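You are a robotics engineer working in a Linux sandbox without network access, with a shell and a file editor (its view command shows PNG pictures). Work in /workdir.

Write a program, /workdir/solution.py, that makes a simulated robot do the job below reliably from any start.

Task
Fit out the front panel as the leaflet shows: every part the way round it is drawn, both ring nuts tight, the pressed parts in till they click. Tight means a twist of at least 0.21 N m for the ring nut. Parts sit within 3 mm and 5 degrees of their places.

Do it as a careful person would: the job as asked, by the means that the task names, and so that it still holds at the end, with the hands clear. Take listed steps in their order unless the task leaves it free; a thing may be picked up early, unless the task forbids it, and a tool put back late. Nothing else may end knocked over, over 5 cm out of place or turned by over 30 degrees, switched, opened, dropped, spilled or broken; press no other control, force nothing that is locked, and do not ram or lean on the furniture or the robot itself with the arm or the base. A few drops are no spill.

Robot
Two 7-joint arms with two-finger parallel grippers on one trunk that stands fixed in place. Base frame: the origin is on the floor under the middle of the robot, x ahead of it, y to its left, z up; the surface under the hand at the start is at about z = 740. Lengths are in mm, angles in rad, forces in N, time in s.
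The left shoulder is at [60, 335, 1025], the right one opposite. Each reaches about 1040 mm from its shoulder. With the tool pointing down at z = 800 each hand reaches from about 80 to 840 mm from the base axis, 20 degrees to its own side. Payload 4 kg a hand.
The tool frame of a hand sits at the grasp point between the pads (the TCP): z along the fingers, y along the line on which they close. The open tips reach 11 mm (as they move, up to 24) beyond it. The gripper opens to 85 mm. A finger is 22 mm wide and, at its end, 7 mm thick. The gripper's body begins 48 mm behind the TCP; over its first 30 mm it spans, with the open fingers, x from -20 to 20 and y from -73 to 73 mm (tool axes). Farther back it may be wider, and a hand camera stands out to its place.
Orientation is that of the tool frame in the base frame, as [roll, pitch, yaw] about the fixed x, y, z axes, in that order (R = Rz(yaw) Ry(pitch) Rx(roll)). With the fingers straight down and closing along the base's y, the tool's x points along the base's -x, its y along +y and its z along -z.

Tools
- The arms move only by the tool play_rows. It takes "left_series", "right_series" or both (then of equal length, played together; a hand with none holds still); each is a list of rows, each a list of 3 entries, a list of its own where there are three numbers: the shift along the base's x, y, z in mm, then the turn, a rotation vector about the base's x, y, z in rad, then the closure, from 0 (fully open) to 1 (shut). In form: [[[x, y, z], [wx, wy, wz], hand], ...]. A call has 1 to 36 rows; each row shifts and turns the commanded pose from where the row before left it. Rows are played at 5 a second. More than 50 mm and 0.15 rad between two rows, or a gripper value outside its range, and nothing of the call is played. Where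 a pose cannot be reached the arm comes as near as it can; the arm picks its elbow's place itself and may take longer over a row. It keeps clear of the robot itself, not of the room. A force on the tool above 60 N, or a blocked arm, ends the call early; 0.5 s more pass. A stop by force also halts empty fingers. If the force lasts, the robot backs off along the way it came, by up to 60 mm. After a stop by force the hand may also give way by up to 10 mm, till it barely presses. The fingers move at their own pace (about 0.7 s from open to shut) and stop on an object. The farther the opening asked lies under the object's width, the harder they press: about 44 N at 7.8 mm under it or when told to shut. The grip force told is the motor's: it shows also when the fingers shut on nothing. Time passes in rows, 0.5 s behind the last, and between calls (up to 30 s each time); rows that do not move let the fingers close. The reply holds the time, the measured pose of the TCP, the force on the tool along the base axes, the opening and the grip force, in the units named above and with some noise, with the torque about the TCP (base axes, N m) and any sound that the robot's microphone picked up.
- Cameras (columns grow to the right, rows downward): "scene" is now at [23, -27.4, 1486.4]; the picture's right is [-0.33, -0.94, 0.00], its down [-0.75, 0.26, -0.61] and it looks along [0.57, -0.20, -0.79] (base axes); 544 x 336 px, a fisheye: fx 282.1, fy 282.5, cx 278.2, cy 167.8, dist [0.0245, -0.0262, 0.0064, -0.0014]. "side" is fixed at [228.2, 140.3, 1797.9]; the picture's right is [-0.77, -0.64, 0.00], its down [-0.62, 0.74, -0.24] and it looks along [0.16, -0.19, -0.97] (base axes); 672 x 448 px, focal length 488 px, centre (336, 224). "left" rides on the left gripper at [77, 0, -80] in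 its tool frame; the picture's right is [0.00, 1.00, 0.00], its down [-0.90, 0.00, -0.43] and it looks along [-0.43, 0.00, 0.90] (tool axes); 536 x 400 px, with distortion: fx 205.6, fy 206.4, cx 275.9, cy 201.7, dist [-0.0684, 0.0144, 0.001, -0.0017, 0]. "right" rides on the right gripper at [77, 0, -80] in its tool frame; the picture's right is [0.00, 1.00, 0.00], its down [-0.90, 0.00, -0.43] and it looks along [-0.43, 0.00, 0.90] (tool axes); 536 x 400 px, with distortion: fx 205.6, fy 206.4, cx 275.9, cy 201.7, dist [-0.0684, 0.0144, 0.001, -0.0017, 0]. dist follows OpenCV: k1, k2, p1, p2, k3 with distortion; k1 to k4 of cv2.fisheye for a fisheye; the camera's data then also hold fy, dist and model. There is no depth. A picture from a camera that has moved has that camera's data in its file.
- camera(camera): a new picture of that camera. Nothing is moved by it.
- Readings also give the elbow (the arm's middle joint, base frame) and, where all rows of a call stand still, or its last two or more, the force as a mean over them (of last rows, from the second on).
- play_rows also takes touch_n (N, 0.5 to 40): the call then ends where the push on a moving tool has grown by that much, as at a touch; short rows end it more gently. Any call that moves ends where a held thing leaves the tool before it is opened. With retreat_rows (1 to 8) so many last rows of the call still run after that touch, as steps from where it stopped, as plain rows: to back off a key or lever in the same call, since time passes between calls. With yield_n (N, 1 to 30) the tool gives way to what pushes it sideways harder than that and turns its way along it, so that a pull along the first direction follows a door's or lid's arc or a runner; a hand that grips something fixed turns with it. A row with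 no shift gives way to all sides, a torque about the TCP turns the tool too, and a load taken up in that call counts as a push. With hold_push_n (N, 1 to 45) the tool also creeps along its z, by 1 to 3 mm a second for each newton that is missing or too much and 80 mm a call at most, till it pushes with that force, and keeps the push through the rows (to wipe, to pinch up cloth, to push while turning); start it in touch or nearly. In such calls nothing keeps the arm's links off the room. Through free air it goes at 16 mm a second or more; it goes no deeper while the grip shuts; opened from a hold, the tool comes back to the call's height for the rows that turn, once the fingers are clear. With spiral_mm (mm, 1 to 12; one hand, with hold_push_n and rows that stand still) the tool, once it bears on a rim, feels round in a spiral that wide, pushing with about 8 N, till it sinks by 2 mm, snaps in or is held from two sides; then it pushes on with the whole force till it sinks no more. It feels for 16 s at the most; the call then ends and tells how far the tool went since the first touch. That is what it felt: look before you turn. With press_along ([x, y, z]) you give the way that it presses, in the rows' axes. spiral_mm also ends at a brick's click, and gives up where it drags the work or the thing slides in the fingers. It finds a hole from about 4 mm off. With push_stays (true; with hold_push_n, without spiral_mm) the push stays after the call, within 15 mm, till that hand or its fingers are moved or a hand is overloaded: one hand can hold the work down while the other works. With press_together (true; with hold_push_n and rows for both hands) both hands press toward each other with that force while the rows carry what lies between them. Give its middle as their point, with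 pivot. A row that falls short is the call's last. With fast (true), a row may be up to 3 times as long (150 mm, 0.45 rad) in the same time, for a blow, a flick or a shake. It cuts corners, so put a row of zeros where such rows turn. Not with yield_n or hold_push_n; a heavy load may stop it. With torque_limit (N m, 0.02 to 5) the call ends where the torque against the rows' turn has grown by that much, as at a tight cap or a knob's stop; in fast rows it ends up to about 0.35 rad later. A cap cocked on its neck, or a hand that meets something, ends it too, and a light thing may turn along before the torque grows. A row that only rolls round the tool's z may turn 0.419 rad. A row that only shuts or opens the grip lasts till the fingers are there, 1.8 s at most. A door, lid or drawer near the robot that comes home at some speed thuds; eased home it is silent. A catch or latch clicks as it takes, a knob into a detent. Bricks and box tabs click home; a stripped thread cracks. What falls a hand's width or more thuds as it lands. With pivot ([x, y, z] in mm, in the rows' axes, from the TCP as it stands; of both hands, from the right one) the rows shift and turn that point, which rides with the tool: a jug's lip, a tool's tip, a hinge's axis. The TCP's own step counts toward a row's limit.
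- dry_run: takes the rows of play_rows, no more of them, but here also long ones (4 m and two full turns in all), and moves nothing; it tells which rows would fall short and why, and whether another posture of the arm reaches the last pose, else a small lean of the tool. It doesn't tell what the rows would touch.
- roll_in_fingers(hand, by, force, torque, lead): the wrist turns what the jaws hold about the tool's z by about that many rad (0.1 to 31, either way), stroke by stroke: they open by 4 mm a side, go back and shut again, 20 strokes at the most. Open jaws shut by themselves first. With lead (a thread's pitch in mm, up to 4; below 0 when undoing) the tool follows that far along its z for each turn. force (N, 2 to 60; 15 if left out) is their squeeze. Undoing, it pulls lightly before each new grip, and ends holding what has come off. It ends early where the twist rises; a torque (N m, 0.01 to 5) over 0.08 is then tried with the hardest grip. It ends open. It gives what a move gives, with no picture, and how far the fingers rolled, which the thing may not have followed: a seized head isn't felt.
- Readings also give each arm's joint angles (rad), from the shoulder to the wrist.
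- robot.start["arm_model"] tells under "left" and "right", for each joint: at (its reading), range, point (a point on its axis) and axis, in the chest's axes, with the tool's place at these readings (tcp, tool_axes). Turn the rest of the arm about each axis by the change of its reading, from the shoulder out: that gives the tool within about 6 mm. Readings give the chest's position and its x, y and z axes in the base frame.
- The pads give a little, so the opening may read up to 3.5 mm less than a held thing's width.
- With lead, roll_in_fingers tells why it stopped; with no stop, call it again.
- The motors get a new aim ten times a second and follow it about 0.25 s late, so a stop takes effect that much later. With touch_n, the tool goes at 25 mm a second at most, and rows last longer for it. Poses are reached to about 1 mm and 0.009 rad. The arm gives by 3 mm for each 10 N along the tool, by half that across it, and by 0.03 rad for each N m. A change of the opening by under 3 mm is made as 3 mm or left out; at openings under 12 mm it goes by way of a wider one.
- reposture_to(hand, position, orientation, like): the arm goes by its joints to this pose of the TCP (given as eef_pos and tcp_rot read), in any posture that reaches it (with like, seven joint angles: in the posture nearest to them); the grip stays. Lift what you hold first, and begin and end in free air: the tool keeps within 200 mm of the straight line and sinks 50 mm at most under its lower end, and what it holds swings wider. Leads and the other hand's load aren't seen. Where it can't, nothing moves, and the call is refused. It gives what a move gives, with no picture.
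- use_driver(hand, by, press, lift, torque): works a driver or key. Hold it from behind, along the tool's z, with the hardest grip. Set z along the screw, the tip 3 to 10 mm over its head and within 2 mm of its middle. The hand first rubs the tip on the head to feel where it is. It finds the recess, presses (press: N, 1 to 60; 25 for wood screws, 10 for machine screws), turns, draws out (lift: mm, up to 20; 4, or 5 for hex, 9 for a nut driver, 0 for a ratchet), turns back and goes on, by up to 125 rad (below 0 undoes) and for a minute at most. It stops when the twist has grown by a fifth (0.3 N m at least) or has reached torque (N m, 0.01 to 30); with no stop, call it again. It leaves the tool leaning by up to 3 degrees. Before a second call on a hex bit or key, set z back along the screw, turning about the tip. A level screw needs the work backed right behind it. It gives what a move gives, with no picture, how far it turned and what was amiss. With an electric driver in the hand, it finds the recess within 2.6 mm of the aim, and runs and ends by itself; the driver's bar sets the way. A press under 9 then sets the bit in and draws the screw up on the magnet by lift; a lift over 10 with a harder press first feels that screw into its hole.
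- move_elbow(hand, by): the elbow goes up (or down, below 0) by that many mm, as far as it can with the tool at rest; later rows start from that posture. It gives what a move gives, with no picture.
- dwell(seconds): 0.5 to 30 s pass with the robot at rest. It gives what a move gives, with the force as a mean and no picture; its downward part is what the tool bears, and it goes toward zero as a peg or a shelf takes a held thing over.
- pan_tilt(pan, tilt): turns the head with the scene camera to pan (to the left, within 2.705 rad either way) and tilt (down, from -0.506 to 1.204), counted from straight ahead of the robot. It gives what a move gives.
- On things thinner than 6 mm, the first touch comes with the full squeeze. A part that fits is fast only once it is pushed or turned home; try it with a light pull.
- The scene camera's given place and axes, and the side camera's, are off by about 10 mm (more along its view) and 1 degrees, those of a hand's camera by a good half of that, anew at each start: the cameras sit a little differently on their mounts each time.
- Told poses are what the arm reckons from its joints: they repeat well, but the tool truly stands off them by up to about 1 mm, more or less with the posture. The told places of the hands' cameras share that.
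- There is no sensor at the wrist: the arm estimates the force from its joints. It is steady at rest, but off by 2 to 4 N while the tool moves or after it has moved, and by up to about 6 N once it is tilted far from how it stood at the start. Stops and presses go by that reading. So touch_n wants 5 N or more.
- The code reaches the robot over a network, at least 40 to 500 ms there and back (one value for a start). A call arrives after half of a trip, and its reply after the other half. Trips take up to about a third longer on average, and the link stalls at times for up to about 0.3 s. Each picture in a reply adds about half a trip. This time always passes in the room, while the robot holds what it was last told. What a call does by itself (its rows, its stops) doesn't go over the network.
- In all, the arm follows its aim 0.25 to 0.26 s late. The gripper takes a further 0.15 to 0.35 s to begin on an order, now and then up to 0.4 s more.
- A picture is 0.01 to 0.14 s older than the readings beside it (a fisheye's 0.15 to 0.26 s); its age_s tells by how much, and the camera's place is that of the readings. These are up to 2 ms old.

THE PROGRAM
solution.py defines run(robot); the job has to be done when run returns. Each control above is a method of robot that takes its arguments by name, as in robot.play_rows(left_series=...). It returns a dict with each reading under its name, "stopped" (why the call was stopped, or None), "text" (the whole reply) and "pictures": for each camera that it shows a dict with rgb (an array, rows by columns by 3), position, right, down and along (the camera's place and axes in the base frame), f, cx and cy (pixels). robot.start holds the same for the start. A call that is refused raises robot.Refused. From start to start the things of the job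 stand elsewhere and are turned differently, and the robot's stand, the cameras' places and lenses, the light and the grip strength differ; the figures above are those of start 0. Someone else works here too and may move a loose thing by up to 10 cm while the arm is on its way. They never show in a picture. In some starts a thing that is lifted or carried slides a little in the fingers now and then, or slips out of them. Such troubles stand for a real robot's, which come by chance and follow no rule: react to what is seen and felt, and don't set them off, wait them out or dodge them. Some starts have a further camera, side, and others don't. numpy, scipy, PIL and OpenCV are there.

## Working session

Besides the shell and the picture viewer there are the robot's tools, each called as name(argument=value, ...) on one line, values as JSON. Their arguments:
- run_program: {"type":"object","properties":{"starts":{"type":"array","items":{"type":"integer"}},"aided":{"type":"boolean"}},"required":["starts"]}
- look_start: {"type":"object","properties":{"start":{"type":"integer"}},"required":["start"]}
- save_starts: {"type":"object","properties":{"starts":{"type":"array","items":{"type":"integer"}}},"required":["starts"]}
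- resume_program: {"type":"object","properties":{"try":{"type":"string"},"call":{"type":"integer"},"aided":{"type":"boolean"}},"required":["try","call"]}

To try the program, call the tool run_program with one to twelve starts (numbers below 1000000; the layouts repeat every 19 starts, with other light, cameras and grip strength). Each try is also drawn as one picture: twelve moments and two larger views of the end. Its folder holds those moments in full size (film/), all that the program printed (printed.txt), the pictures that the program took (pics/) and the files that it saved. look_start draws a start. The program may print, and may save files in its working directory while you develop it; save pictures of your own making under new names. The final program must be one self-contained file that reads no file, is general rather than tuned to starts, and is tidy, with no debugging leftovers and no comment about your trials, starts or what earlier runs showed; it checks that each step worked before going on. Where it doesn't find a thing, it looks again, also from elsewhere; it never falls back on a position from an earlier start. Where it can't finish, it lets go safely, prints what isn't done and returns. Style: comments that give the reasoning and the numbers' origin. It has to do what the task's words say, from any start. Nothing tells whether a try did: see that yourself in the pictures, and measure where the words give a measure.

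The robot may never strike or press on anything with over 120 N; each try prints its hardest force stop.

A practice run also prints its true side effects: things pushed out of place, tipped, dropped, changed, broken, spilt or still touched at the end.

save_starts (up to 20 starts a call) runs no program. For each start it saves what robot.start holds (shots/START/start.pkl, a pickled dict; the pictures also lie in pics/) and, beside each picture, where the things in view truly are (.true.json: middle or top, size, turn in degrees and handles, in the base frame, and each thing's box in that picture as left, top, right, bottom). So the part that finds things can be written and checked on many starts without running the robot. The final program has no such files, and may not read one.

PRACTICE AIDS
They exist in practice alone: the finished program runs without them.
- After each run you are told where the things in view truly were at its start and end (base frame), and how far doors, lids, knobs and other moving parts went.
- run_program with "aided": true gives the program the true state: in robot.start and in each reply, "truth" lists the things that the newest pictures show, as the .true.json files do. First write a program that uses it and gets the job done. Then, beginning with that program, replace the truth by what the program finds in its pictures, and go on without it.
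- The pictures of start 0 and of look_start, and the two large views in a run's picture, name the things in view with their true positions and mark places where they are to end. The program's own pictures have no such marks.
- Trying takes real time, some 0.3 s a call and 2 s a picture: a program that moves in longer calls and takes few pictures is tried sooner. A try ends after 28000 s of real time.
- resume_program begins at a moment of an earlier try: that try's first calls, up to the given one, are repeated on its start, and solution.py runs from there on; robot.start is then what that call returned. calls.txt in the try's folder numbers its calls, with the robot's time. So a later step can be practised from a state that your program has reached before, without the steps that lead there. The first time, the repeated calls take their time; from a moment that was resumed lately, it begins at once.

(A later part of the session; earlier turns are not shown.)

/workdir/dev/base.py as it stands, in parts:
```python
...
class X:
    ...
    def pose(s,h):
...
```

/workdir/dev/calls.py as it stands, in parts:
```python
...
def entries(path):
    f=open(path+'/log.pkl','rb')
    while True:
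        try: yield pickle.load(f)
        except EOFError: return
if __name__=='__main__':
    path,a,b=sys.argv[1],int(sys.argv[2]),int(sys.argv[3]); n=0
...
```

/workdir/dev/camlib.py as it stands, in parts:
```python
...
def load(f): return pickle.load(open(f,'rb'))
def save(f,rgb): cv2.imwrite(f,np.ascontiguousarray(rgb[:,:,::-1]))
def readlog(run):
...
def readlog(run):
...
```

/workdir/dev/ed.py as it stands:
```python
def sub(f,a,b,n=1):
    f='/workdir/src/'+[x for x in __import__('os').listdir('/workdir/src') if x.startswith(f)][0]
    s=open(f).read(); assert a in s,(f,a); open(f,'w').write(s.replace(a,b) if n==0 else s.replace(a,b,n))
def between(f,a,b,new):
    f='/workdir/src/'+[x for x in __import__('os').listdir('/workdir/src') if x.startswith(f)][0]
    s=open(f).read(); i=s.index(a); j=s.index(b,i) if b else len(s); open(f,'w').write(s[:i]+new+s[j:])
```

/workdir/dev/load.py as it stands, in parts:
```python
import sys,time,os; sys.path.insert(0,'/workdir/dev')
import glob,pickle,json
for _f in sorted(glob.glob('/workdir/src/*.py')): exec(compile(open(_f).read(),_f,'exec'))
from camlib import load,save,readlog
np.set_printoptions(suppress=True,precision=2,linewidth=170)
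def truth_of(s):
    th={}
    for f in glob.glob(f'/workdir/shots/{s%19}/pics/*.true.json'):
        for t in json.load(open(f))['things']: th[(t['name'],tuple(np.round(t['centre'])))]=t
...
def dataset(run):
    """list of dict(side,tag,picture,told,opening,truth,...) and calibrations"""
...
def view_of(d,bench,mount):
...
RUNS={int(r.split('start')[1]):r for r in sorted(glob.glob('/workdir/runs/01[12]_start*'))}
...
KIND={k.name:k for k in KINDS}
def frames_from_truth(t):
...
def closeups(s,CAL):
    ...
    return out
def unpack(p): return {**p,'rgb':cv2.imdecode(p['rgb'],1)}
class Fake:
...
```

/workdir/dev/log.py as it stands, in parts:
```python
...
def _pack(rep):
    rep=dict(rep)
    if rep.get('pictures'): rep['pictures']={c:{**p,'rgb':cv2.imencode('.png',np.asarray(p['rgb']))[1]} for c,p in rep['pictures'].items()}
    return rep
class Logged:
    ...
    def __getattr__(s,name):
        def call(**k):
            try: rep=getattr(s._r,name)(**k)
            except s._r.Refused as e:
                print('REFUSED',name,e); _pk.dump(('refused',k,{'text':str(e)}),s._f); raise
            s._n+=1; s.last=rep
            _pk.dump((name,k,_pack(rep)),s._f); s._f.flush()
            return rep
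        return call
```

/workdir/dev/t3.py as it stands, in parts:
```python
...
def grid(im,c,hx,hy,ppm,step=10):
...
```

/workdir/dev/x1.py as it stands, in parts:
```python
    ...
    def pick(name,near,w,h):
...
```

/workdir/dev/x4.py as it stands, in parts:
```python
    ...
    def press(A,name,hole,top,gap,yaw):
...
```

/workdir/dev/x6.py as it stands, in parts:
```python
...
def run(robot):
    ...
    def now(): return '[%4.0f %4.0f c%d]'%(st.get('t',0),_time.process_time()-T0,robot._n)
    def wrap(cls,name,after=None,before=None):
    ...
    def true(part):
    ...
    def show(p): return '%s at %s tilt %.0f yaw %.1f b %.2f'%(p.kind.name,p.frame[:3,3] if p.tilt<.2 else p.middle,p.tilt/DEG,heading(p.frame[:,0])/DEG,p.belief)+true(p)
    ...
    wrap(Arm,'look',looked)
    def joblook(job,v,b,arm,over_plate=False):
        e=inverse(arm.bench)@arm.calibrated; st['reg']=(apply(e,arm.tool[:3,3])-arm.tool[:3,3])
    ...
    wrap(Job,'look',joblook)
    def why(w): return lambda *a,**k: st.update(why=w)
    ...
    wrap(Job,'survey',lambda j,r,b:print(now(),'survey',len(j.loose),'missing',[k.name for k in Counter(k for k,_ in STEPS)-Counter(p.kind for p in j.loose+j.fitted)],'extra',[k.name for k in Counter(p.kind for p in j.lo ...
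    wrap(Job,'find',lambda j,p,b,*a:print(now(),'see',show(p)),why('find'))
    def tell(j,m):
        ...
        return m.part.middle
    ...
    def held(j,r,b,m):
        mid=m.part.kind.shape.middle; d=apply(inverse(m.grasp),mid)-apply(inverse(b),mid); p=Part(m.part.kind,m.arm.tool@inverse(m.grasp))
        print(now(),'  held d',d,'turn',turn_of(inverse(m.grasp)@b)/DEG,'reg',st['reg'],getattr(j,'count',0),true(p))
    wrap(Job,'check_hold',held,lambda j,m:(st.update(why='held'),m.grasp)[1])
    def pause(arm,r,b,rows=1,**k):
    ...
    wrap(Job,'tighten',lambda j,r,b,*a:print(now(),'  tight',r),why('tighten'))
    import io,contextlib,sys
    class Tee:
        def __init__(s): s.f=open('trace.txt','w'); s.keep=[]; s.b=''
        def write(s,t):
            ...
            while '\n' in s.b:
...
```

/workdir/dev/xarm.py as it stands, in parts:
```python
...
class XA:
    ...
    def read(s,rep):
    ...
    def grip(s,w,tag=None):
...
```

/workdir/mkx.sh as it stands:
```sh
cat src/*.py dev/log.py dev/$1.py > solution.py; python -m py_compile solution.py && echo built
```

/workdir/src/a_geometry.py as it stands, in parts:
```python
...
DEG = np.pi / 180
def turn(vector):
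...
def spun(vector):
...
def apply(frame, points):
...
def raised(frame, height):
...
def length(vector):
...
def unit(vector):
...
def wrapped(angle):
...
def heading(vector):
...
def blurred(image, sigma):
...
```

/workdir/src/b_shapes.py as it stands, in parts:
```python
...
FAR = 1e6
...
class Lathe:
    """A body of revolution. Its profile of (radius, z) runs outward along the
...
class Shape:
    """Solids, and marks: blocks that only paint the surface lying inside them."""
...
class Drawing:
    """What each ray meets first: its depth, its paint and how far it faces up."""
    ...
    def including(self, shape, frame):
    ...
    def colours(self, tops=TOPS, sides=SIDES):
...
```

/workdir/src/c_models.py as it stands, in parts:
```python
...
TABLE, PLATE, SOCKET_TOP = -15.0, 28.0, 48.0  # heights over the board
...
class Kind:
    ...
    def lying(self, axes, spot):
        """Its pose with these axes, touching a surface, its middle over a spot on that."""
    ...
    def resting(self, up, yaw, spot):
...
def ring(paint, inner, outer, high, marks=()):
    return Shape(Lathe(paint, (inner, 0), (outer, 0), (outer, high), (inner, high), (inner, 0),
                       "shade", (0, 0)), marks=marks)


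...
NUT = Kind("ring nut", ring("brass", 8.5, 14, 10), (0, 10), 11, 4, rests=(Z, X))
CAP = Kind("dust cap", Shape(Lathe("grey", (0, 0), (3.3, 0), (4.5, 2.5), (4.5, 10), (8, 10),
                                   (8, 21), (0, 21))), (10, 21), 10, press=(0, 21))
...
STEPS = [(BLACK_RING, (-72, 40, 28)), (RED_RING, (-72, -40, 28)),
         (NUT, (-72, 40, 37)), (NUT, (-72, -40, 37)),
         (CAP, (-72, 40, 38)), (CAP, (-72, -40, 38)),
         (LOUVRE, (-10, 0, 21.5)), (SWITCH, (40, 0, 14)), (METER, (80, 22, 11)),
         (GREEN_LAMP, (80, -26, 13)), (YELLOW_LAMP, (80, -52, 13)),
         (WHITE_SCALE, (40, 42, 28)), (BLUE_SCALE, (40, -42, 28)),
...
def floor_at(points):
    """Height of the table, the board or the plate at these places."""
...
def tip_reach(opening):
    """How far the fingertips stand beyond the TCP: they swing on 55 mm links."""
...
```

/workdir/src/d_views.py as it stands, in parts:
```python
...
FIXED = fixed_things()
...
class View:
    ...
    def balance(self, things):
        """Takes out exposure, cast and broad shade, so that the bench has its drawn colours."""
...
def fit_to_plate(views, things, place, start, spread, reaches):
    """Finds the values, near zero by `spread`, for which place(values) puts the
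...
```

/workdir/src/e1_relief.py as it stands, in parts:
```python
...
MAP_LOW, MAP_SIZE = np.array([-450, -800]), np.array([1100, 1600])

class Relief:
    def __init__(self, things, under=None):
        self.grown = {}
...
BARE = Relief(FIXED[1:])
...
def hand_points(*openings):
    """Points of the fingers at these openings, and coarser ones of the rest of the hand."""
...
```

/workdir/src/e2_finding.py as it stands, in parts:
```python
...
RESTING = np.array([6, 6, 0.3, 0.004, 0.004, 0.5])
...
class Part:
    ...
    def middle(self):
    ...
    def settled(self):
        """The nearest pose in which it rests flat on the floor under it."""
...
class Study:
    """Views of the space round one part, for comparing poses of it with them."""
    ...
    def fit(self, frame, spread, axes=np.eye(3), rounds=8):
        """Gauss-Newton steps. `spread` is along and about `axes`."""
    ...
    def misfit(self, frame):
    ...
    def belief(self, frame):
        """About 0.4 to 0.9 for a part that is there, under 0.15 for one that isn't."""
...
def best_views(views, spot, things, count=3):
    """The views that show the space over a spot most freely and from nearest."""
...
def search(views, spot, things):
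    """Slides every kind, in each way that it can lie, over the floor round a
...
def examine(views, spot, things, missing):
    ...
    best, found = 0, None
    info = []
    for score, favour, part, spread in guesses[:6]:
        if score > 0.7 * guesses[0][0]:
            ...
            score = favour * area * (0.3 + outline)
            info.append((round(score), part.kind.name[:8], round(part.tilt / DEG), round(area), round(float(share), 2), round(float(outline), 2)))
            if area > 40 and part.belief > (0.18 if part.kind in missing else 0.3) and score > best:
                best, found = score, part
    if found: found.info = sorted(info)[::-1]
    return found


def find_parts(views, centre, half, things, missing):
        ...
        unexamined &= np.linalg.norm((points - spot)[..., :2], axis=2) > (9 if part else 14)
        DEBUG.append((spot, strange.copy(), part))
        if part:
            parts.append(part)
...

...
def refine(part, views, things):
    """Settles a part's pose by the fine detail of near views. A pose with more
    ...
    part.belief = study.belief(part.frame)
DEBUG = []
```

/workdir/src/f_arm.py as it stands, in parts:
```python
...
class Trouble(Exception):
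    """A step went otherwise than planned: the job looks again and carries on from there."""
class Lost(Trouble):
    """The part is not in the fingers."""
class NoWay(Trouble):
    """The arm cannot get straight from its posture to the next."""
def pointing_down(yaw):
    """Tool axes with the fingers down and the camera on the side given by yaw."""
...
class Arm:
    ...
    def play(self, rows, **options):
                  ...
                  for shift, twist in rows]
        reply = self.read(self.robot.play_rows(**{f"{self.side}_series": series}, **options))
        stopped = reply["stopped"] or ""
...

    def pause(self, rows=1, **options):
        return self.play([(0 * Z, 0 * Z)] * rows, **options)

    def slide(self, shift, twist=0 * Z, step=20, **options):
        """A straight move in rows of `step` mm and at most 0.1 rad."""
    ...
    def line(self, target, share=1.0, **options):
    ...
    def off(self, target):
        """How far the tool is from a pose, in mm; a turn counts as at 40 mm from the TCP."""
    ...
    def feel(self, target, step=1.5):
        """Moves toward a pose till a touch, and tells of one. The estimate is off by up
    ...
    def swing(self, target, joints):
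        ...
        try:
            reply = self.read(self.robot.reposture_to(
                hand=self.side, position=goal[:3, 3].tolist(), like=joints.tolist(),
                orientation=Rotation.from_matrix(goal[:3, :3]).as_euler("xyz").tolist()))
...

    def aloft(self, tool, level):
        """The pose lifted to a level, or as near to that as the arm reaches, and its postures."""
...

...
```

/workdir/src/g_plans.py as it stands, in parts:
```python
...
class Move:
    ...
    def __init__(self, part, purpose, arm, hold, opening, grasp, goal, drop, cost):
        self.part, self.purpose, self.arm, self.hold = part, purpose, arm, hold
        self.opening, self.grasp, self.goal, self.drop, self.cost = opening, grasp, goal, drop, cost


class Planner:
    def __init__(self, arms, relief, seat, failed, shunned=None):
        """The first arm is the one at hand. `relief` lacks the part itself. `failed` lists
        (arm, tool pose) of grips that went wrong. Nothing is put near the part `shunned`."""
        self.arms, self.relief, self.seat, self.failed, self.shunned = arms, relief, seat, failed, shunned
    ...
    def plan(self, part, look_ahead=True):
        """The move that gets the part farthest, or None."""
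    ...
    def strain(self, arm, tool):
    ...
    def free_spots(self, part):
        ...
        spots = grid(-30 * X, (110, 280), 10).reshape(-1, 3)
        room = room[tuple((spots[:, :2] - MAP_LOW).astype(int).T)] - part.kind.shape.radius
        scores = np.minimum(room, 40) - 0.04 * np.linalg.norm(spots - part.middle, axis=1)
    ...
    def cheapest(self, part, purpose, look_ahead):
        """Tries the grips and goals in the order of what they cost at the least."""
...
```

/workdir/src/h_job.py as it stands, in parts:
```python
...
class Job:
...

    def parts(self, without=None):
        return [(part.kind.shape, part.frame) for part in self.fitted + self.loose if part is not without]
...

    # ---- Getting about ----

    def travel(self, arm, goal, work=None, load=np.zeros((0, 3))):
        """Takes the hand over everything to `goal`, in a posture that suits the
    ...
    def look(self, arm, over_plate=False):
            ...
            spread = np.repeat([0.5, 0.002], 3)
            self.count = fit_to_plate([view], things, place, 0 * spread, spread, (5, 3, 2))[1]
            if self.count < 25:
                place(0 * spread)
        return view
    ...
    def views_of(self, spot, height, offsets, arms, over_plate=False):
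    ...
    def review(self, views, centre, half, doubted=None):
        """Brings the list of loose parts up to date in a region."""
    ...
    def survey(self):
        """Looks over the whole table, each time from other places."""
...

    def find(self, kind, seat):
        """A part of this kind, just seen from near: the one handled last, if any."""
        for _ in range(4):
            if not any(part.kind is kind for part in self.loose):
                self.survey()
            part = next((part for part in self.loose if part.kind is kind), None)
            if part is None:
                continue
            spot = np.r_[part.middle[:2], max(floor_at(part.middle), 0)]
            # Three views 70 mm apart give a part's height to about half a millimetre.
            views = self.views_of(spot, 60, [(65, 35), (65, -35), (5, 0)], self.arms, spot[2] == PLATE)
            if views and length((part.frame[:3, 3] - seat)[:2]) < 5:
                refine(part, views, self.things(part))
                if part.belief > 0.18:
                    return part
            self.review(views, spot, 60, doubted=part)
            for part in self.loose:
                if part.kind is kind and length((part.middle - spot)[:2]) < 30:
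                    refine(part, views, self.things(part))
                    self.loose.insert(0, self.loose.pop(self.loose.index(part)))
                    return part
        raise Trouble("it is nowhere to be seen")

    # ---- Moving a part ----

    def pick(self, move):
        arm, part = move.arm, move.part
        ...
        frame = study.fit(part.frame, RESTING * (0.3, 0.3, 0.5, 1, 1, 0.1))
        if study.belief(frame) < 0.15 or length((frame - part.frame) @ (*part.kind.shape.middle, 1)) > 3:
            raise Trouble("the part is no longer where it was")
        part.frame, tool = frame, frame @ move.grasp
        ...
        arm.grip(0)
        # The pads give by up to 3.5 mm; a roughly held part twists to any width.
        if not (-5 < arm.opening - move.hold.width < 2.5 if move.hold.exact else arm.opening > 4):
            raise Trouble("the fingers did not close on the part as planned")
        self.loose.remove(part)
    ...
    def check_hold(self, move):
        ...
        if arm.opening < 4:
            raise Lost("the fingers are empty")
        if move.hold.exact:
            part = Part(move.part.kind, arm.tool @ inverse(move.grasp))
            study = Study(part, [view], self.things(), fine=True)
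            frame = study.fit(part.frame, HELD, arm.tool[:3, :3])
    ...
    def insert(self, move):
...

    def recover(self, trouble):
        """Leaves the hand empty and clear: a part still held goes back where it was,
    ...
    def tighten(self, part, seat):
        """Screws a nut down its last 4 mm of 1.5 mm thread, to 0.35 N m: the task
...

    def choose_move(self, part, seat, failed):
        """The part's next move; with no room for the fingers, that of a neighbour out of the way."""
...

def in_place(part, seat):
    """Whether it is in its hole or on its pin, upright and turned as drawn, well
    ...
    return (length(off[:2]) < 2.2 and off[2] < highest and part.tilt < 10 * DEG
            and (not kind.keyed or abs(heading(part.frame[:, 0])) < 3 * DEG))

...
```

```bash
cd /workdir && cat > dev/t24.py <<'EOF'
# scale rings: refine from upright and from inverted guesses
exec(open('dev/load.py').read())
CAL=load('dev/cal.pkl')
for s in map(int,sys.argv[1:]):
    for t,views,g in closeups(s,CAL):
        if 'scale' not in t['name']: continue
        k=KIND[t['name']]; out=''
        for up in (Z,-Z):
            p=Part(k,k.resting(up,0.3,np.r_[t['c'][:2]+0.7,floor_at(t['c'])])); t0=time.time()
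            p.frame=Study(p,views,FIXED,False).fit(p.frame,RESTING,rounds=6)
            refine(p,views,FIXED); out+=' | tilt %3.0f dyaw %4.0f b %.2f %.1fs'%(p.tilt/DEG,wrapped(heading(p.frame[:3,0])-(t['yaw']+90)*DEG)/DEG,p.belief,time.time()-t0)
        print(s,t['name'],t['tilt'],out,flush=True)
EOF
OMP_NUM_THREADS=1 python dev/t24.py 0 1 3 5 6 8 & OMP_NUM_THREADS=1 python dev/t24.py 9 12 13 15 17 18; wait
```

```text
0 blue scale ring 0  | tilt   0 dyaw   -0 b 0.91 2.8s | tilt   0 dyaw   -0 b 0.90 3.3s
9 blue scale ring 0  | tilt   0 dyaw    0 b 0.95 3.8s | tilt 180 dyaw  -73 b 0.78 5.0s
0 white scale ring 0  | tilt   0 dyaw    0 b 0.68 3.2s | tilt   0 dyaw    0 b 0.68 3.0s
9 white scale ring 0  | tilt   0 dyaw    0 b 0.65 3.3s | tilt   0 dyaw    0 b 0.64 3.4s
1 blue scale ring 0  | tilt 180 dyaw -169 b 0.76 3.8s | tilt 180 dyaw -169 b 0.76 4.8s
12 blue scale ring 0  | tilt 180 dyaw  -19 b 0.72 4.8s | tilt 180 dyaw   -9 b 0.72 4.7s
1 white scale ring 0  | tilt   0 dyaw    0 b 0.65 2.7s | tilt   0 dyaw    0 b 0.65 2.9s
12 white scale ring 0  | tilt   0 dyaw   -0 b 0.77 3.3s | tilt   0 dyaw    0 b 0.77 3.3s
3 blue scale ring 0  | tilt 180 dyaw  -63 b 0.76 4.2s | tilt 180 dyaw  -62 b 0.77 5.3s
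13 blue scale ring 0  | tilt   0 dyaw   -0 b 0.88 3.1s | tilt   0 dyaw   -0 b 0.87 3.5s
3 white scale ring 0  | tilt   0 dyaw    0 b 0.69 3.4s | tilt   0 dyaw   -0 b 0.69 3.3s
13 white scale ring 0  | tilt   0 dyaw    0 b 0.79 3.3s | tilt   0 dyaw    0 b 0.79 3.3s
5 blue scale ring 0  | tilt   0 dyaw    0 b 0.87 3.9s | tilt 180 dyaw  -86 b 0.73 4.6s
15 blue scale ring 0  | tilt 180 dyaw  -70 b 0.77 5.3s | tilt 180 dyaw  -67 b 0.78 4.7s
5 white scale ring 0  | tilt   0 dyaw    0 b 0.55 3.4s | tilt   0 dyaw    0 b 0.55 3.3s
15 white scale ring 0  | tilt   0 dyaw    0 b 0.72 3.0s | tilt   0 dyaw    0 b 0.72 3.4s
6 blue scale ring 0  | tilt   0 dyaw   -0 b 0.80 3.6s | tilt 180 dyaw    3 b 0.75 4.4s
17 blue scale ring 0  | tilt   0 dyaw   -0 b 0.92 4.2s | tilt 180 dyaw  -77 b 0.76 4.9s
6 white scale ring 0  | tilt   0 dyaw    0 b 0.67 3.3s | tilt   0 dyaw    0 b 0.67 3.3s
17 white scale ring 0  | tilt   0 dyaw    0 b 0.65 3.3s | tilt   0 dyaw   -0 b 0.65 3.3s
8 blue scale ring 0  | tilt 180 dyaw   96 b 0.76 4.9s | tilt 180 dyaw  116 b 0.76 5.1s
18 blue scale ring 0  | tilt   0 dyaw    0 b 0.88 3.4s | tilt 180 dyaw  -74 b 0.73 5.3s
8 white scale ring 0  | tilt   0 dyaw   -0 b 0.78 3.4s | tilt   0 dyaw   -0 b 0.78 3.9s
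18 white scale ring 0  | tilt   0 dyaw   -0 b 0.65 3.5s | tilt   0 dyaw   -0 b 0.65 3.7s
```

```bash
cd /workdir && cat > dev/t25.py <<'EOF'
exec(open('dev/load.py').read())
CAL=load('dev/cal.pkl'); tiles=[]
for s in (1,3,12):
    for t,views,g in closeups(s,CAL):
        if 'blue' not in t['name']: continue
        k=KIND[t['name']]; p=Part(k,frames_from_truth(t)[0]); p.frame=p.settled(); st=Study(p,views,FIXED,True)
        f=st.fit(p.frame,RESTING); inv=st.fit(f@pose(Z*8,turn(X*np.pi)),RESTING)
        print(s,'true',st.misfit(f),'inverted',st.misfit(inv),[round(st.misfit(f@spun(Z*a*DEG))) for a in (-27,-13,-4,-3,-2,-1,0,1,2,3,4,13,27,54,180)])
        st.misfit(f)
        tiles.append(np.hstack([np.vstack([cv2.resize(im,(200,200),interpolation=cv2.INTER_AREA) for im in(q.seen,blurred(q.behind.including(k.shape,f).colours(*q.paints),q.blur))]) for q in st.patches]))
save('v/a.png',np.clip(np.hstack(tiles),0,255).astype('u1'))
EOF
OMP_NUM_THREADS=1 python dev/t25.py
```

```text
1 true 976.1049640624999 inverted 1478.1468921874998 [1152, 1582, 1432, 1317, 1181, 1033, 976, 1026, 1162, 1309, 1430, 1586, 1165, 1237, 1579]
3 true 1803.9167499999999 inverted 1668.1809406249997 [2071, 2570, 2441, 2299, 2105, 1913, 1804, 1910, 2118, 2302, 2442, 2566, 2057, 2153, 2548]
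12 true 1481.4332843749999 inverted 1607.1423874999996 [1652, 2079, 1958, 1846, 1686, 1539, 1481, 1546, 1688, 1841, 1960, 2078, 1647, 1709, 2069]
```

View /workdir/v/a.png

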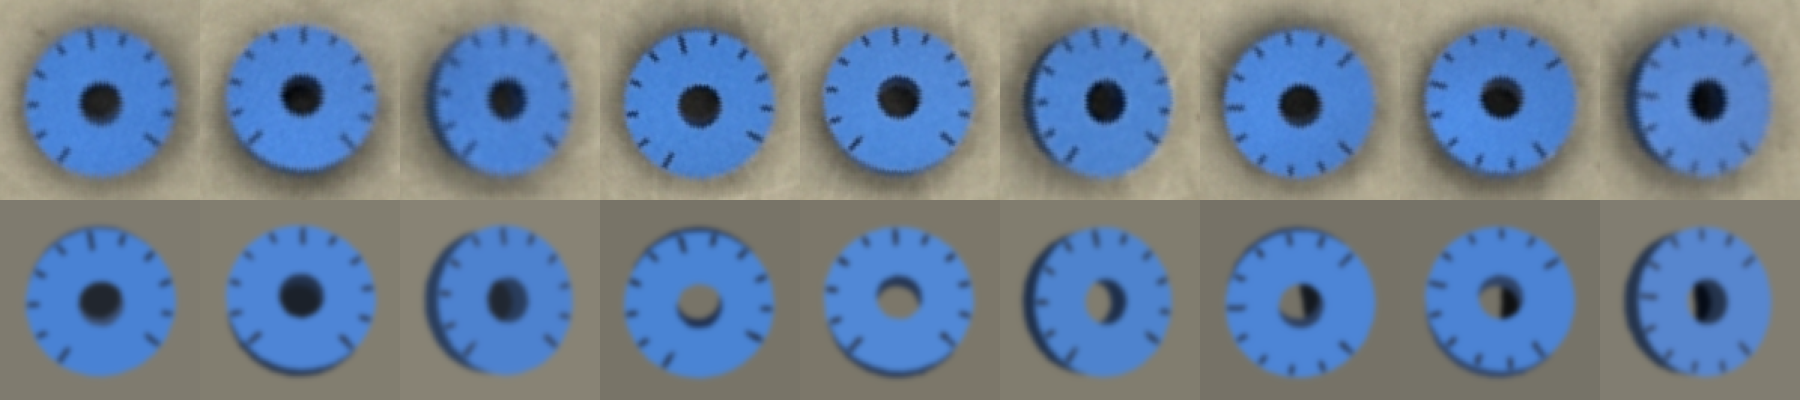

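```bash
cd /workdir && python - <<'EOF'
exec(open('/workdir/dev/ed.py').read())
sub('c_','''    return Shape(Lathe(paint, (inner, 0), (outer, 0), (outer, high), (inner, high), (inner, 0),
                       "shade", (0, 0)), marks=marks)''','''    # The dark in its bore is drawn as a disc, 1 mm up so that the floor never hides it.
    return Shape(Lathe(paint, (inner, 1), (inner, 0), (outer, 0), (outer, high), (inner, high),
                       (inner, 1), "shade", (0, 1)), marks=marks)''')
EOF
(OMP_NUM_THREADS=1 python dev/t24.py 0 1 3 5 6 8 & OMP_NUM_THREADS=1 python dev/t24.py 9 12 13 15 17 18; wait) | grep blue
python - <<'EOF'
import re,glob,numpy as np
for f in sorted(glob.glob('/workdir/runs/014*/trace.txt')):
    last=''
    for l in open(f):
        if ' see ' in l: last=l.split(' see ')[1].split(' at ')[0]
        if re.search(r'\]   (fit|lay|stand|shift) ',l): mv=l.split(']',1)[1].strip()
        m=re.search(r'held d \[(.*?)\] turn \[(.*?)\].*TRUE d\[(.*?)\] tilt (\S+) yaw (\S+)',l)
        if m:
            d,t,e=[np.array(m.group(i).split(),float) for i in (1,2,3)]
            if abs(d).max()>1.0 or abs(t).max()>2.5 or abs(e).max()>1.6 or 3<float(m.group(4))<85: print(f[14:25],last,mv[:26],d,t,'TRUE',e,m.group(4),m.group(5))
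        if 'spiral' in l or 'left the' in l or 'no longer' in l: print(f[14:25],last,l.strip()[:100])
EOF
```

```text
0 blue scale ring 0  | tilt   0 dyaw   -0 b 0.91 3.2s | tilt   0 dyaw   -0 b 0.91 3.5s
9 blue scale ring 0  | tilt   0 dyaw    0 b 0.96 3.7s | tilt   0 dyaw    0 b 0.96 3.3s
1 blue scale ring 0  | tilt   0 dyaw   -0 b 0.92 3.4s | tilt   0 dyaw   -0 b 0.92 3.4s
12 blue scale ring 0  | tilt   0 dyaw   -0 b 0.87 3.2s | tilt   0 dyaw   -0 b 0.88 3.5s
3 blue scale ring 0  | tilt   0 dyaw   -0 b 0.94 3.4s | tilt   0 dyaw   -0 b 0.94 3.4s
13 blue scale ring 0  | tilt   0 dyaw    0 b 0.88 3.4s | tilt   0 dyaw    0 b 0.88 3.7s
5 blue scale ring 0  | tilt   0 dyaw   -0 b 0.88 3.2s | tilt   0 dyaw    0 b 0.88 3.2s
15 blue scale ring 0  | tilt   0 dyaw   -0 b 0.95 3.0s | tilt   0 dyaw   -0 b 0.96 3.2s
6 blue scale ring 0  | tilt   0 dyaw   -0 b 0.92 2.6s | tilt   0 dyaw   -0 b 0.92 3.0s
17 blue scale ring 0  | tilt   0 dyaw    0 b 0.93 2.6s | tilt   0 dyaw   -0 b 0.93 3.3s
8 blue scale ring 0  | tilt   0 dyaw    0 b 0.92 3.4s | tilt   0 dyaw    0 b 0.92 3.7s
18 blue scale ring 0  | tilt   0 dyaw    0 b 0.88 3.5s | tilt   0 dyaw   -0 b 0.88 3.7s
014_start0/ vent louvre [1089  226 c412]   spiral [-0.4 -0.3 -1.3] None
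014_start0/ blue scale ring stand r  o42 55/89>35/98 d [1.1 0.  0.2] [-0.7  0.1 -2.9] TRUE [-0.6  0.3  0.6] 0 211.0
014_start12 dust cap shift l  o26 15/-88>15/-60 [-1.7  0.2 -0.2] [-0.   1.7 -2.2] TRUE [-0.9  0.4  0.8] 90 -50.0
014_start12 vent louvre [1062  233 c456]   spiral [ 0.5  0.1 -1.1] None
014_start12 blue scale ring lay l  o42 45/-151>45/-120 [0.7 0.2 0.1] [ 0.2  0.2 -2.8] TRUE [ 0.9 -0.4  0.2] 90 65.0
014_start12 blue scale ring stand l  o42 55/-119>35/-1 [0.7 0.1 0.1] [-0.7 -0.2 -1.4] TRUE [ 1.8 -0.6  0.5] 0 -36.0
014_start12 blue scale ring stand l  o42 55/-120>35/-1 [-0.3  0.  -0. ] [-0.2 -0.3 -0.9] TRUE [ 2.  -0.4 -0.2] 0 -39.0
014_start12 pointer knob lay r  o30 55/-69>35/-60 d [-0.9  0.2 -0.1] [-0.  -1.7 -2.6] TRUE [ 0.4 -1.6  0.9] 90 121.0
014_start12 pointer knob stand r  o30 55/-63>35/-59 [-1.3 -0.1 -0.3] [ 0.2 -1.1 -1.2] TRUE [ 1.2 -1.   0.7] 3 189.0
014_start12 pointer knob fit r  o30 0/0>0/171 drop  [0.3 0.  0.1] [ 0.2 -0.7  0.8] TRUE [ 1.8 -0.7 -0.3] 0 1.0
014_start18 ring nut fit r  o38 0/-10>0/-10 dro [-0.8  0.1 -0.2] [-0.1 -0.6 -0.1] TRUE [-0.9 -0.3 -1.8] 0 -46.0
014_start18 ring nut [ 578  154 c225]   spiral [-0.7  0.8 -7.6] None
014_start18 dust cap shift r  o26 0/66>0/90 dro [-1.5  0.2 -0.3] [-0.1  1.1 -0.4] TRUE [-0.3 -1.1 -2.6] 90 90.0
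014_start18 dust cap dust cap: the part left the fingers; looking again
014_start2/ rocker switch stand l  o31 55/-124>30/-1 [1.6 0.1 0.3] [-0.6 -1.  -0.6] TRUE [-0.7 -0.6  0.5] 0 -30.0
014_start3/ black insulating ring [ 296  131 c111]   spiral [  0.7   1.7 -20.1] None
014_start3/ ring nut ring nut: the part is no longer where it was; looking again
014_start3/ vent louvre fit l  o66 0/78>0/90 drop  [-1.4 -0.  -0.2] [ 0.1 -1.2 -0.1] TRUE [ 0.7 -1.2  0.7] 0 0.0
014_start3/ blue scale ring stand l  o42 37/61>53/35 d [0.8 0.1 0.1] [-0.3  1.4 -3.1] TRUE [ 0.8 -0.4  1.4] 0 12.0
014_start8/ red insulating ring [ 357  178 c143]   spiral [ -0.   -2.1 -20.2] stopped in row 3 (right hand): it sank and bears again
014_start8/ vent louvre fit l  o66 0/-73>0/90 drop [-2.3  0.5 -0.5] [ 0.1 -0.5 -0. ] TRUE [-0.6 -0.7 -0.3] 0 0.0
```

```bash
cd /workdir && df -h . | tail -1 && python - <<'EOF'
exec(open('/workdir/dev/ed.py').read())
# --- cleanup of debugging aids in the finder
sub('e2','DEBUG = []\n','') if 'DEBUG = []\n' in open('/workdir/src/e2_finding.py').read() else sub('e2','DEBUG = []','')
sub('e2','        DEBUG.append((spot, strange.copy(), part))\n','')
sub('e2','    info = []\n','')
between('e2','            info.append(','            if area > 40','')
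sub('e2','    if found: found.info = sorted(info)[::-1]\n','')

# --- refused reposture: go by rows
between('f_','        try:\n            reply = self.read(self.robot.reposture_to','    def aloft','''        try:
            self.heed(self.robot.reposture_to(
                hand=self.side, position=goal[:3, 3].tolist(), like=joints.tolist(),
                orientation=Rotation.from_matrix(goal[:3, :3]).as_euler("xyz").tolist()))
        except self.robot.Refused:
            # The stops lie so close that a straight line takes much the same way.
            self.line(target)
        if self.off(target) > 10:
            raise NoWay("a move fell short")

''')
between('f_','        reply = self.read(self.robot.play_rows(','    def pause','''        return self.heed(self.robot.play_rows(**{f"{self.side}_series": series}, **options))

    def heed(self, reply):
        """Reads the reply to a move, and tells whether that ended early."""
        stopped = self.read(reply)["stopped"] or ""
        if "left the tool" in stopped and self.closure == 1:
            raise Lost("the part left the fingers")
        if "passed its limit" in stopped or "blocked" in stopped:
            raise Trouble(stopped)
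        return bool(stopped)

''')

# --- dragging
s=open('/workdir/src/g_plans.py').read().rstrip('\n')+'''

    def way_to_drag(self, part):
        """For a part that no grip reaches, as under the plate's edge: an arm, the pose that
        has its shut fingertips on the part, and a stroke that draws that into the open."""
        shape, eye = part.kind.shape, part.middle + Z * 500
        drawing = Drawing(eye, unit(grid(part.middle, shape.radius, 2) - eye), [(shape, part.frame)])
        top = (eye + drawing.rays * drawing.depth[:, None])[drawing.depth < FAR]
        level = np.uint8(abs(self.relief.heights - apply(part.frame, shape.points)[:, 2].min()) < 4)
        room = cv2.distanceTransform(level, cv2.DIST_L2, 5) - cv2.distanceTransform(1 - level, cv2.DIST_L2, 5)
        shares, strokes = np.linspace(0, 1, 6), []
        for angle in range(0, 360, 15):
            stroke = 30 * turn(Z * angle * DEG) @ X
            rooms = [room[cell_of(top + share * stroke)].min() for share in shares]
            if min(rooms) > rooms[0] - 1.5 and rooms[-1] > rooms[0] + 4:
                strokes.append((rooms[-1], stroke))
        points, touches = np.vstack(hand_points(0)), []
        for yaw, spot in itertools.product(range(0, 360, 15), grid(part.middle, 18, 2).reshape(-1, 3)):
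            axes = pointing_down(yaw * DEG)
            # The shut tips cover 22 by 15 mm, less a margin.
            heights = top[(abs((top - spot) @ axes[:, :2]) < (9.5, 6)).all(1), 2]
            if len(heights) > 2:
                tool = pose((*spot[:2], heights.max() + tip_reach(0)), axes)
                if self.relief.room(tool, points, 2) > 3:
                    touches.append((len(heights), tool))
        for _, stroke in sorted(strokes, key=lambda entry: -entry[0]):
            for _, tool in sorted(touches, key=lambda entry: -entry[0]):
                if self.relief.room(tool, points, 2, np.outer(shares, stroke)).min() > 3:
                    arm = min(self.arms, key=lambda arm: self.strain(arm, tool))
                    if max(self.strain(arm, tool), self.strain(arm, pose(stroke) @ tool)) < np.inf:
                        return arm, tool, stroke
        raise Trouble("no grip reaches it")
'''
open('/workdir/src/g_plans.py','w').write(s)
sub('g_','room = room[tuple((spots[:, :2] - MAP_LOW).astype(int).T)] - part.kind.shape.radius','room = room[cell_of(spots)] - part.kind.shape.radius')
sub('g_','''        self.opening, self.grasp, self.goal, self.drop, self.cost = opening, grasp, goal, drop, cost
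''','''        self.opening, self.grasp, self.goal, self.drop, self.cost = opening, grasp, goal, drop, cost

    def gripped(self):
        """The pads give by up to 3.5 mm; a roughly held part twists to any width."""
        opening = self.arm.opening
        return -5 < opening - self.hold.width < 2.5 if self.hold.exact else opening > 4
''')
sub('e1','''class Relief:
''','''def cell_of(points):
    return tuple(np.rint(points[:, :2] - MAP_LOW).astype(int).T)


class Relief:
''')

# --- job
sub('h_','''            self.count = fit_to_plate([view], things, place, 0 * spread, spread, (5, 3, 2))[1]
            if self.count < 25:
''','''            if fit_to_plate([view], things, place, 0 * spread, spread, (5, 3, 2))[1] < 25:
''')
between('h_','    def find(self','    # ---- Moving a part','''    def find(self, kind, seat):
        """A part of this kind, just seen from near: the one handled last, if any."""
        for _ in range(4):
            if not any(part.kind is kind for part in self.loose):
                self.survey()
            if not any(part.kind is kind for part in self.loose):
                # From afar, a dark part in its hole looks like the hole.
                self.loose.append(Part(kind, raised(pose(seat), kind.proud)))
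            part = next(part for part in self.loose if part.kind is kind)
            spot = np.r_[part.middle[:2], max(floor_at(part.middle), 0)]
            # Three views 70 mm apart give a part's height to about half a millimetre.
            views = self.views_of(spot, 60, [(65, 35), (65, -35), (5, 0)], self.arms, spot[2] == PLATE)
            if views and length((part.frame[:3, 3] - seat)[:2]) < 5:
                refine(part, views, self.things(part))
                # Here it only has to be told from an empty seat, which scores zero or less.
                if part.belief > 0.07:
                    return part
            self.review(views, spot, 60, doubted=part)
            for part in self.loose:
                if part.kind is kind and length((part.middle - spot)[:2]) < 30:
                    refine(part, views, self.things(part))
                    self.loose.insert(0, self.loose.pop(self.loose.index(part)))
                    return part
        return None

''')
sub('h_','''        if study.belief(frame) < 0.15 or length((frame - part.frame) @ (*part.kind.shape.middle, 1)) > 3:
''','''        if (study.belief(frame) < min(0.15, 0.4 * part.belief)
                or length((frame - part.frame) @ (*part.kind.shape.middle, 1)) > 3):
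''')
between('h_','        # The pads give by up to 3.5 mm; a roughly','            raise Trouble("the fingers did not close','        if not move.gripped():\n')
sub('h_','''            raise Lost("the fingers are empty")
''','''            raise Lost("the fingers are empty")
        if not move.gripped():
            raise Trouble("the part has slid in the fingers")
''')
sub('h_','''    def recover(self, trouble):''','''    def drag(self, part, arm, tool, stroke):
        """Draws a part along the floor under the fingertips; the pads grip better than the board."""
        self.travel(arm, raised(tool, 45), tool)
        arm.grip(0)
        if arm.feel(raised(tool, 6), step=3) or not arm.feel(raised(tool, -6)):
            raise Trouble("the fingertips did not land on the part")
        arm.slide(stroke, step=2.5, touch_n=20)
        arm.slide(Z * 45, step=8)
        part.frame = pose(stroke) @ part.frame

    def recover(self, trouble):''')
between('h_','    def choose_move','def in_place','''    def advance(self, part, seat, failed):
        """Makes the part's next move. With no room for the fingers, it takes away a loose
        neighbour if those are what hinders, or else draws the part into the open."""
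        arms = sorted(self.arms, key=lambda arm: arm is not self.busy)
        planner = Planner(arms, self.relief(part), seat, failed)
        move = planner.plan(part)
        if not move and Planner(arms, self.relief(*self.loose), seat, failed).plan(part):
            for other in sorted(self.loose, key=lambda other: length(other.middle - part.middle))[1:]:
                if not move and length(other.middle - part.middle) < 120:
                    move = Planner(arms, self.relief(other), seat, failed, part).cheapest(other, "shift", False)
        if not move:
            self.drag(part, *planner.way_to_drag(part))
            return
        failed.append((move.arm, move.part.frame @ move.grasp))
        self.pick(move)
        (self.insert if move.purpose == "fit" else self.set_down)(move)
        failed.pop()

    def do_step(self, kind, seat):
        """Looks, does what the part's state calls for, and looks again."""
        failed, tight, last = [], False, "it took too many moves"
        self.clicks_before = sum(arm.clicks for arm in self.arms)
        for _ in range(16):
            try:
                part = self.find(kind, seat)
                if part is None:
                    last = "it is nowhere to be seen"
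                    break
                if not in_place(part, seat):
                    self.advance(part, seat, failed)
                # A nut that is cocked on its thread would get tight while it still stands high.
                elif kind is NUT and not (tight and part.frame[2, 3] < seat[2] + 1.5):
                    tight = self.tighten(part, seat)
                else:
                    if kind.press:
                        self.press(part, seat)
                    self.loose.remove(part)
                    self.fitted.append(Part(kind, pose(seat)))
                    return
            except Trouble as trouble:
                last = trouble
                print(f"{kind.name}: {trouble}; looking again")
                self.recover(trouble)
        raise Trouble(f"{kind.name}: {last}")


''')
between('h_','    def parts(self','    # ---- Getting about','''    def parts(self, *without):
        return [(part.kind.shape, part.frame) for part in self.fitted + self.loose if part not in without]

    def things(self, *without):
        return FIXED + self.parts(*without)

    def relief(self, *without):
        return Relief(self.parts(*without), BARE)

''')
sub('h_','abs(heading(part.frame[:, 0])) < 3 * DEG','abs(heading(part.frame[:, 0])) < 2.4 * DEG')
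EOF
cat > dev/t26.py <<'EOF'
# drag planner offline; beliefs for empty seats
exec(open('dev/load.py').read())
CAL=load('dev/cal.pkl'); s=18
st=readlog(RUNS[s])[0][2]; job=Job(Fake(st))
for a in job.arms: a.bench=a.calibrated=CAL[s,a.side][0]
job.fitted=[Part(k,pose(se)) for k,se in STEPS[:5]]
for spot,yaw in (((-116.6,25.5),-60),((-116.6,25.5),30),((-114,-30),90),((-112,30),0),((40,76),0),((-50,-74),45),((-85,165),0)):
    f=CAP.lying(turn(Z*yaw*DEG)@turn(Y*np.pi/2),np.r_[spot,0.]); p=Part(CAP,f); job.loose=[p]; t0=time.time()
    pl=Planner(job.arms,job.relief(p),np.array(STEPS[5][1],float),[]); m=pl.plan(p); t1=time.time()
    try: a,t,stroke=pl.way_to_drag(p); r='%s %s yaw %.0f stroke %s'%(a.side,t[:3,3],heading(t[:,0])/DEG,stroke)
    except Trouble as e: r=e
    print(spot,yaw,m and (m.purpose,round(m.cost,1)),'%.1fs'%(t1-t0),r,'%.1fs'%(time.time()-t1))
for s in (0,3,8):
    D,_=dataset(RUNS[s]); views=[view_of(d,*CAL[s,d['side']]) for d in D if d['tag']=='cal'][:6]
    for v in views: v.balance(FIXED)
    out=[]
    for k,se in STEPS:
        p=Part(k,raised(pose(se),k.proud)); vs=best_views(views,np.array(se,float),FIXED); refine(p,vs,FIXED); out.append('%s %.2f'%(k.name[:6],p.belief))
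    print(s,out)
EOF
OMP_NUM_THREADS=1 python dev/t26.py
```

```text
/dev/vda        252G  2.1G   80G   3% /
(-116.6, 25.5) -60 None 2.1s left [-124.6    27.5    40.01] yaw 0 stroke [-28.98   7.76   0.  ] 0.4s
(-116.6, 25.5) 30 None 2.2s left [-124.6    25.5    40.01] yaw 0 stroke [-30.   0.   0.] 0.5s
(-114, -30) 90 None 2.2s left [-124.    -26.     39.77] yaw 0 stroke [-30.   0.   0.] 0.5s
(-112, 30) 0 None 2.1s left [-124.     28.     36.52] yaw 0 stroke [-30.   0.   0.] 0.5s
(40, 76) 0 ('shift', np.float64(2.0)) 4.6s left [44.   84.   40.02] yaw 90 stroke [ 0. 30.  0.] 0.5s
(-50, -74) 45 ('shift', np.float64(3.7)) 6.8s right [-52.   -84.    39.51] yaw 90 stroke [ -0. -30.   0.] 0.4s
(-85, 165) 0 ('shift', np.float64(1.6)) 4.6s right [-81.   165.    40.02] yaw 90 stroke [30.  0.  0.] 0.5s
0 ['black  -0.17', 'red in -0.49', 'ring n -0.12', 'ring n -0.00', 'dust c -0.13', 'dust c -0.00', 'vent l -0.22', 'rocker -0.00', 'curren -0.00', 'green  -0.26', 'yellow -0.29', 'white  -0.04', 'blue s -0.39', 'pointe -0.33', 'pointe -0.52']
3 ['black  -0.00', 'red in -0.24', 'ring n -0.00', 'ring n -0.00', 'dust c -0.00', 'dust c -0.00', 'vent l -0.34', 'rocker -0.00', 'curren -0.00', 'green  -0.00', 'yellow -0.22', 'white  -0.03', 'blue s -0.44', 'pointe -0.21', 'pointe -0.58']
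8 ['black  -0.37', 'red in -0.36', 'ring n -0.04', 'ring n -0.00', 'dust c -0.00', 'dust c -0.00', 'vent l -0.48', 'rocker -0.00', 'curren -0.00', 'green  -0.06', 'yellow -0.24', 'white  -0.04', 'blue s -0.38', 'pointe -0.48', 'pointe -0.53']
```

```bash
cd /workdir && python - <<'EOF'
s=open('dev/log.py').read()
s=s.replace("cv2.imencode('.png',np.asarray(p['rgb']))[1]","cv2.imencode('.jpg',np.ascontiguousarray(np.asarray(p['rgb'])[:,:,::-1]),[cv2.IMWRITE_JPEG_QUALITY,96,cv2.IMWRITE_JPEG_SAMPLING_FACTOR,cv2.IMWRITE_JPEG_SAMPLING_FACTOR_444])[1],'bgr':True")
s=s.replace("s._n+=1; s.last=rep\n","s._n+=1; s.last=rep\n            if s._f.tell()>30e6: s._f.close(); s._f=open('log_%05d.pkl'%s._n,'wb')\n")
s=s.replace("print('REFUSED',name,e);","print('[ REFUSED',s._n,name,e);")
open('dev/log.py','w').write(s)
s=open('dev/calls.py').read()
s=s.replace("""    f=open(path+'/log.pkl','rb')
    while True:
        try: yield pickle.load(f)
        except EOFError: return
""","""    import glob
    for name in sorted(glob.glob(path+'/log*.pkl')):
        f=open(name,'rb')
        while True:
            try: yield pickle.load(f)
            except EOFError: break
""")
open('dev/calls.py','w').write(s)
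s=open('dev/load.py').read()
s=s.replace("def unpack(p): return {**p,'rgb':cv2.imdecode(p['rgb'],1)}","def unpack(p): return {**p,'rgb':cv2.imdecode(p['rgb'],1)[:,:,::-1 if p.get('bgr') else 1].copy()}")
open('dev/load.py','w').write(s)
s=open('dev/x6.py').read()
s=s.replace(",getattr(j,'count',0),true(p))",",true(p))")
s=s.replace("wrap(Job,'find',lambda j,p,b,*a:print(now(),'see',show(p)),why('find'))","wrap(Job,'find',lambda j,p,b,*a:print(now(),'see',p and show(p)),why('find'))\n    wrap(Job,'drag',None,lambda j,p,a,t,s:print(now(),'  drag',a.side,t[:3,3],s))")
s=s.replace("    import io,contextlib,sys\n","""    if SKIP:
        ds=Job.do_step; cnt=[0]
        def do_step(j,kind,seat):
            cnt[0]+=1
            if cnt[0]<=SKIP[0]: j.fitted.append(Part(kind,pose(seat)))
            elif cnt[0]<=SKIP[1]: ds(j,kind,seat)
            else: raise Trouble('enough')
        Job.do_step=do_step
    import io,contextlib,sys
""")
open('dev/x6.py','w').write(s)
open('mkx.sh','w').write('cat src/*.py dev/log.py dev/$1.py > solution.py; echo "SKIP=${2:-None}" >> solution.py; python -m py_compile solution.py && echo built\n')
EOF
python -c "import cv2; print(cv2.IMWRITE_JPEG_SAMPLING_FACTOR_444)"; sh mkx.sh x6 "(5,6)"; sed -n 372,380p runs/014_start18/calls.txt
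```

```text
1118481
built
372 936.3 s play_rows
373 938.0 s play_rows
374 940.4 s reposture_to
375 943.0 s reposture_to
376 943.7 s reposture_to
377 945.0 s play_rows
378 947.0 s play_rows
379 950.2 s reposture_to
380 951.3 s play_rows
```

resume_program(try="014_start18", call=389, aided=true)

```text
start 18: the program ran to its end; ended at 1746 s after 344 calls; force stops 0; side effects: none; picture: runs/015_start18/film.png
truly, at the start (base frame, mm): black insulating ring middle [323.0, -205.0, 759.0], turned -90.0 degrees; red insulating ring middle [323.0, -275.0, 759.0], turned -90.0 degrees; vent louvre middle [520.0, 191.0, 765.0], turned -86.0 degrees; current meter middle [380.0, 277.0, 762.0], turned -39.0 degrees; rocker switch middle [379.0, 218.0, 762.0], turned -156.0 degrees; green lamp middle [228.0, 155.0, 761.0], turned 25.0 degrees; yellow lamp middle [231.0, -141.0, 761.0], turned -163.0 degrees; dust cap middle [264.0, 203.0, 763.0], turned 38.0 degrees; dust cap middle [389.0, 149.0, 763.0], turned -87.0 degrees; white scale ring middle [483.0, -205.0, 759.0], turned -90.0 degrees; blue scale ring middle [483.0, -275.0, 759.0], turned -90.0 degrees; pointer knob middle [279.0, 59.0, 763.0], turned -101.0 degrees; pointer knob middle [397.0, -414.0, 748.0], turned -107.0 degrees; ring nut middle [341.0, -344.0, 760.0], turned -145.0 degrees; ring nut middle [403.0, -345.0, 760.0], turned -90.0 degrees; leaflet middle [664.0, -60.0, 888.0], turned -90.0 degrees
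truly, at the end (base frame, mm): black insulating ring middle [326.0, -20.0, 787.0], turned -92.0 degrees; red insulating ring middle [327.0, -101.0, 787.0], turned -90.0 degrees; vent louvre middle [520.0, 191.0, 765.0], turned -86.0 degrees; current meter middle [380.0, 277.0, 762.0], turned -39.0 degrees; rocker switch middle [379.0, 218.0, 762.0], turned -156.0 degrees; green lamp middle [228.0, 155.0, 761.0], turned 25.0 degrees; yellow lamp middle [231.0, -141.0, 761.0], turned -163.0 degrees; dust cap middle [326.0, -20.0, 804.0], turned 10.0 degrees; dust cap middle [326.0, -100.0, 804.0], turned -74.0 degrees; white scale ring middle [483.0, -205.0, 759.0], turned -90.0 degrees; blue scale ring middle [483.0, -275.0, 759.0], turned -90.0 degrees; pointer knob middle [279.0, 59.0, 763.0], turned -101.0 degrees; pointer knob middle [397.0, -414.0, 748.0], turned -107.0 degrees; ring nut middle [326.0, -20.0, 797.0], turned -135.0 degrees; ring nut middle [326.0, -100.0, 797.0], turned -83.0 degrees
Stopped: enough
Not done: vent louvre, rocker switch, current meter, green lamp, yellow lamp, white scale  2 [1738  215 c344]
```

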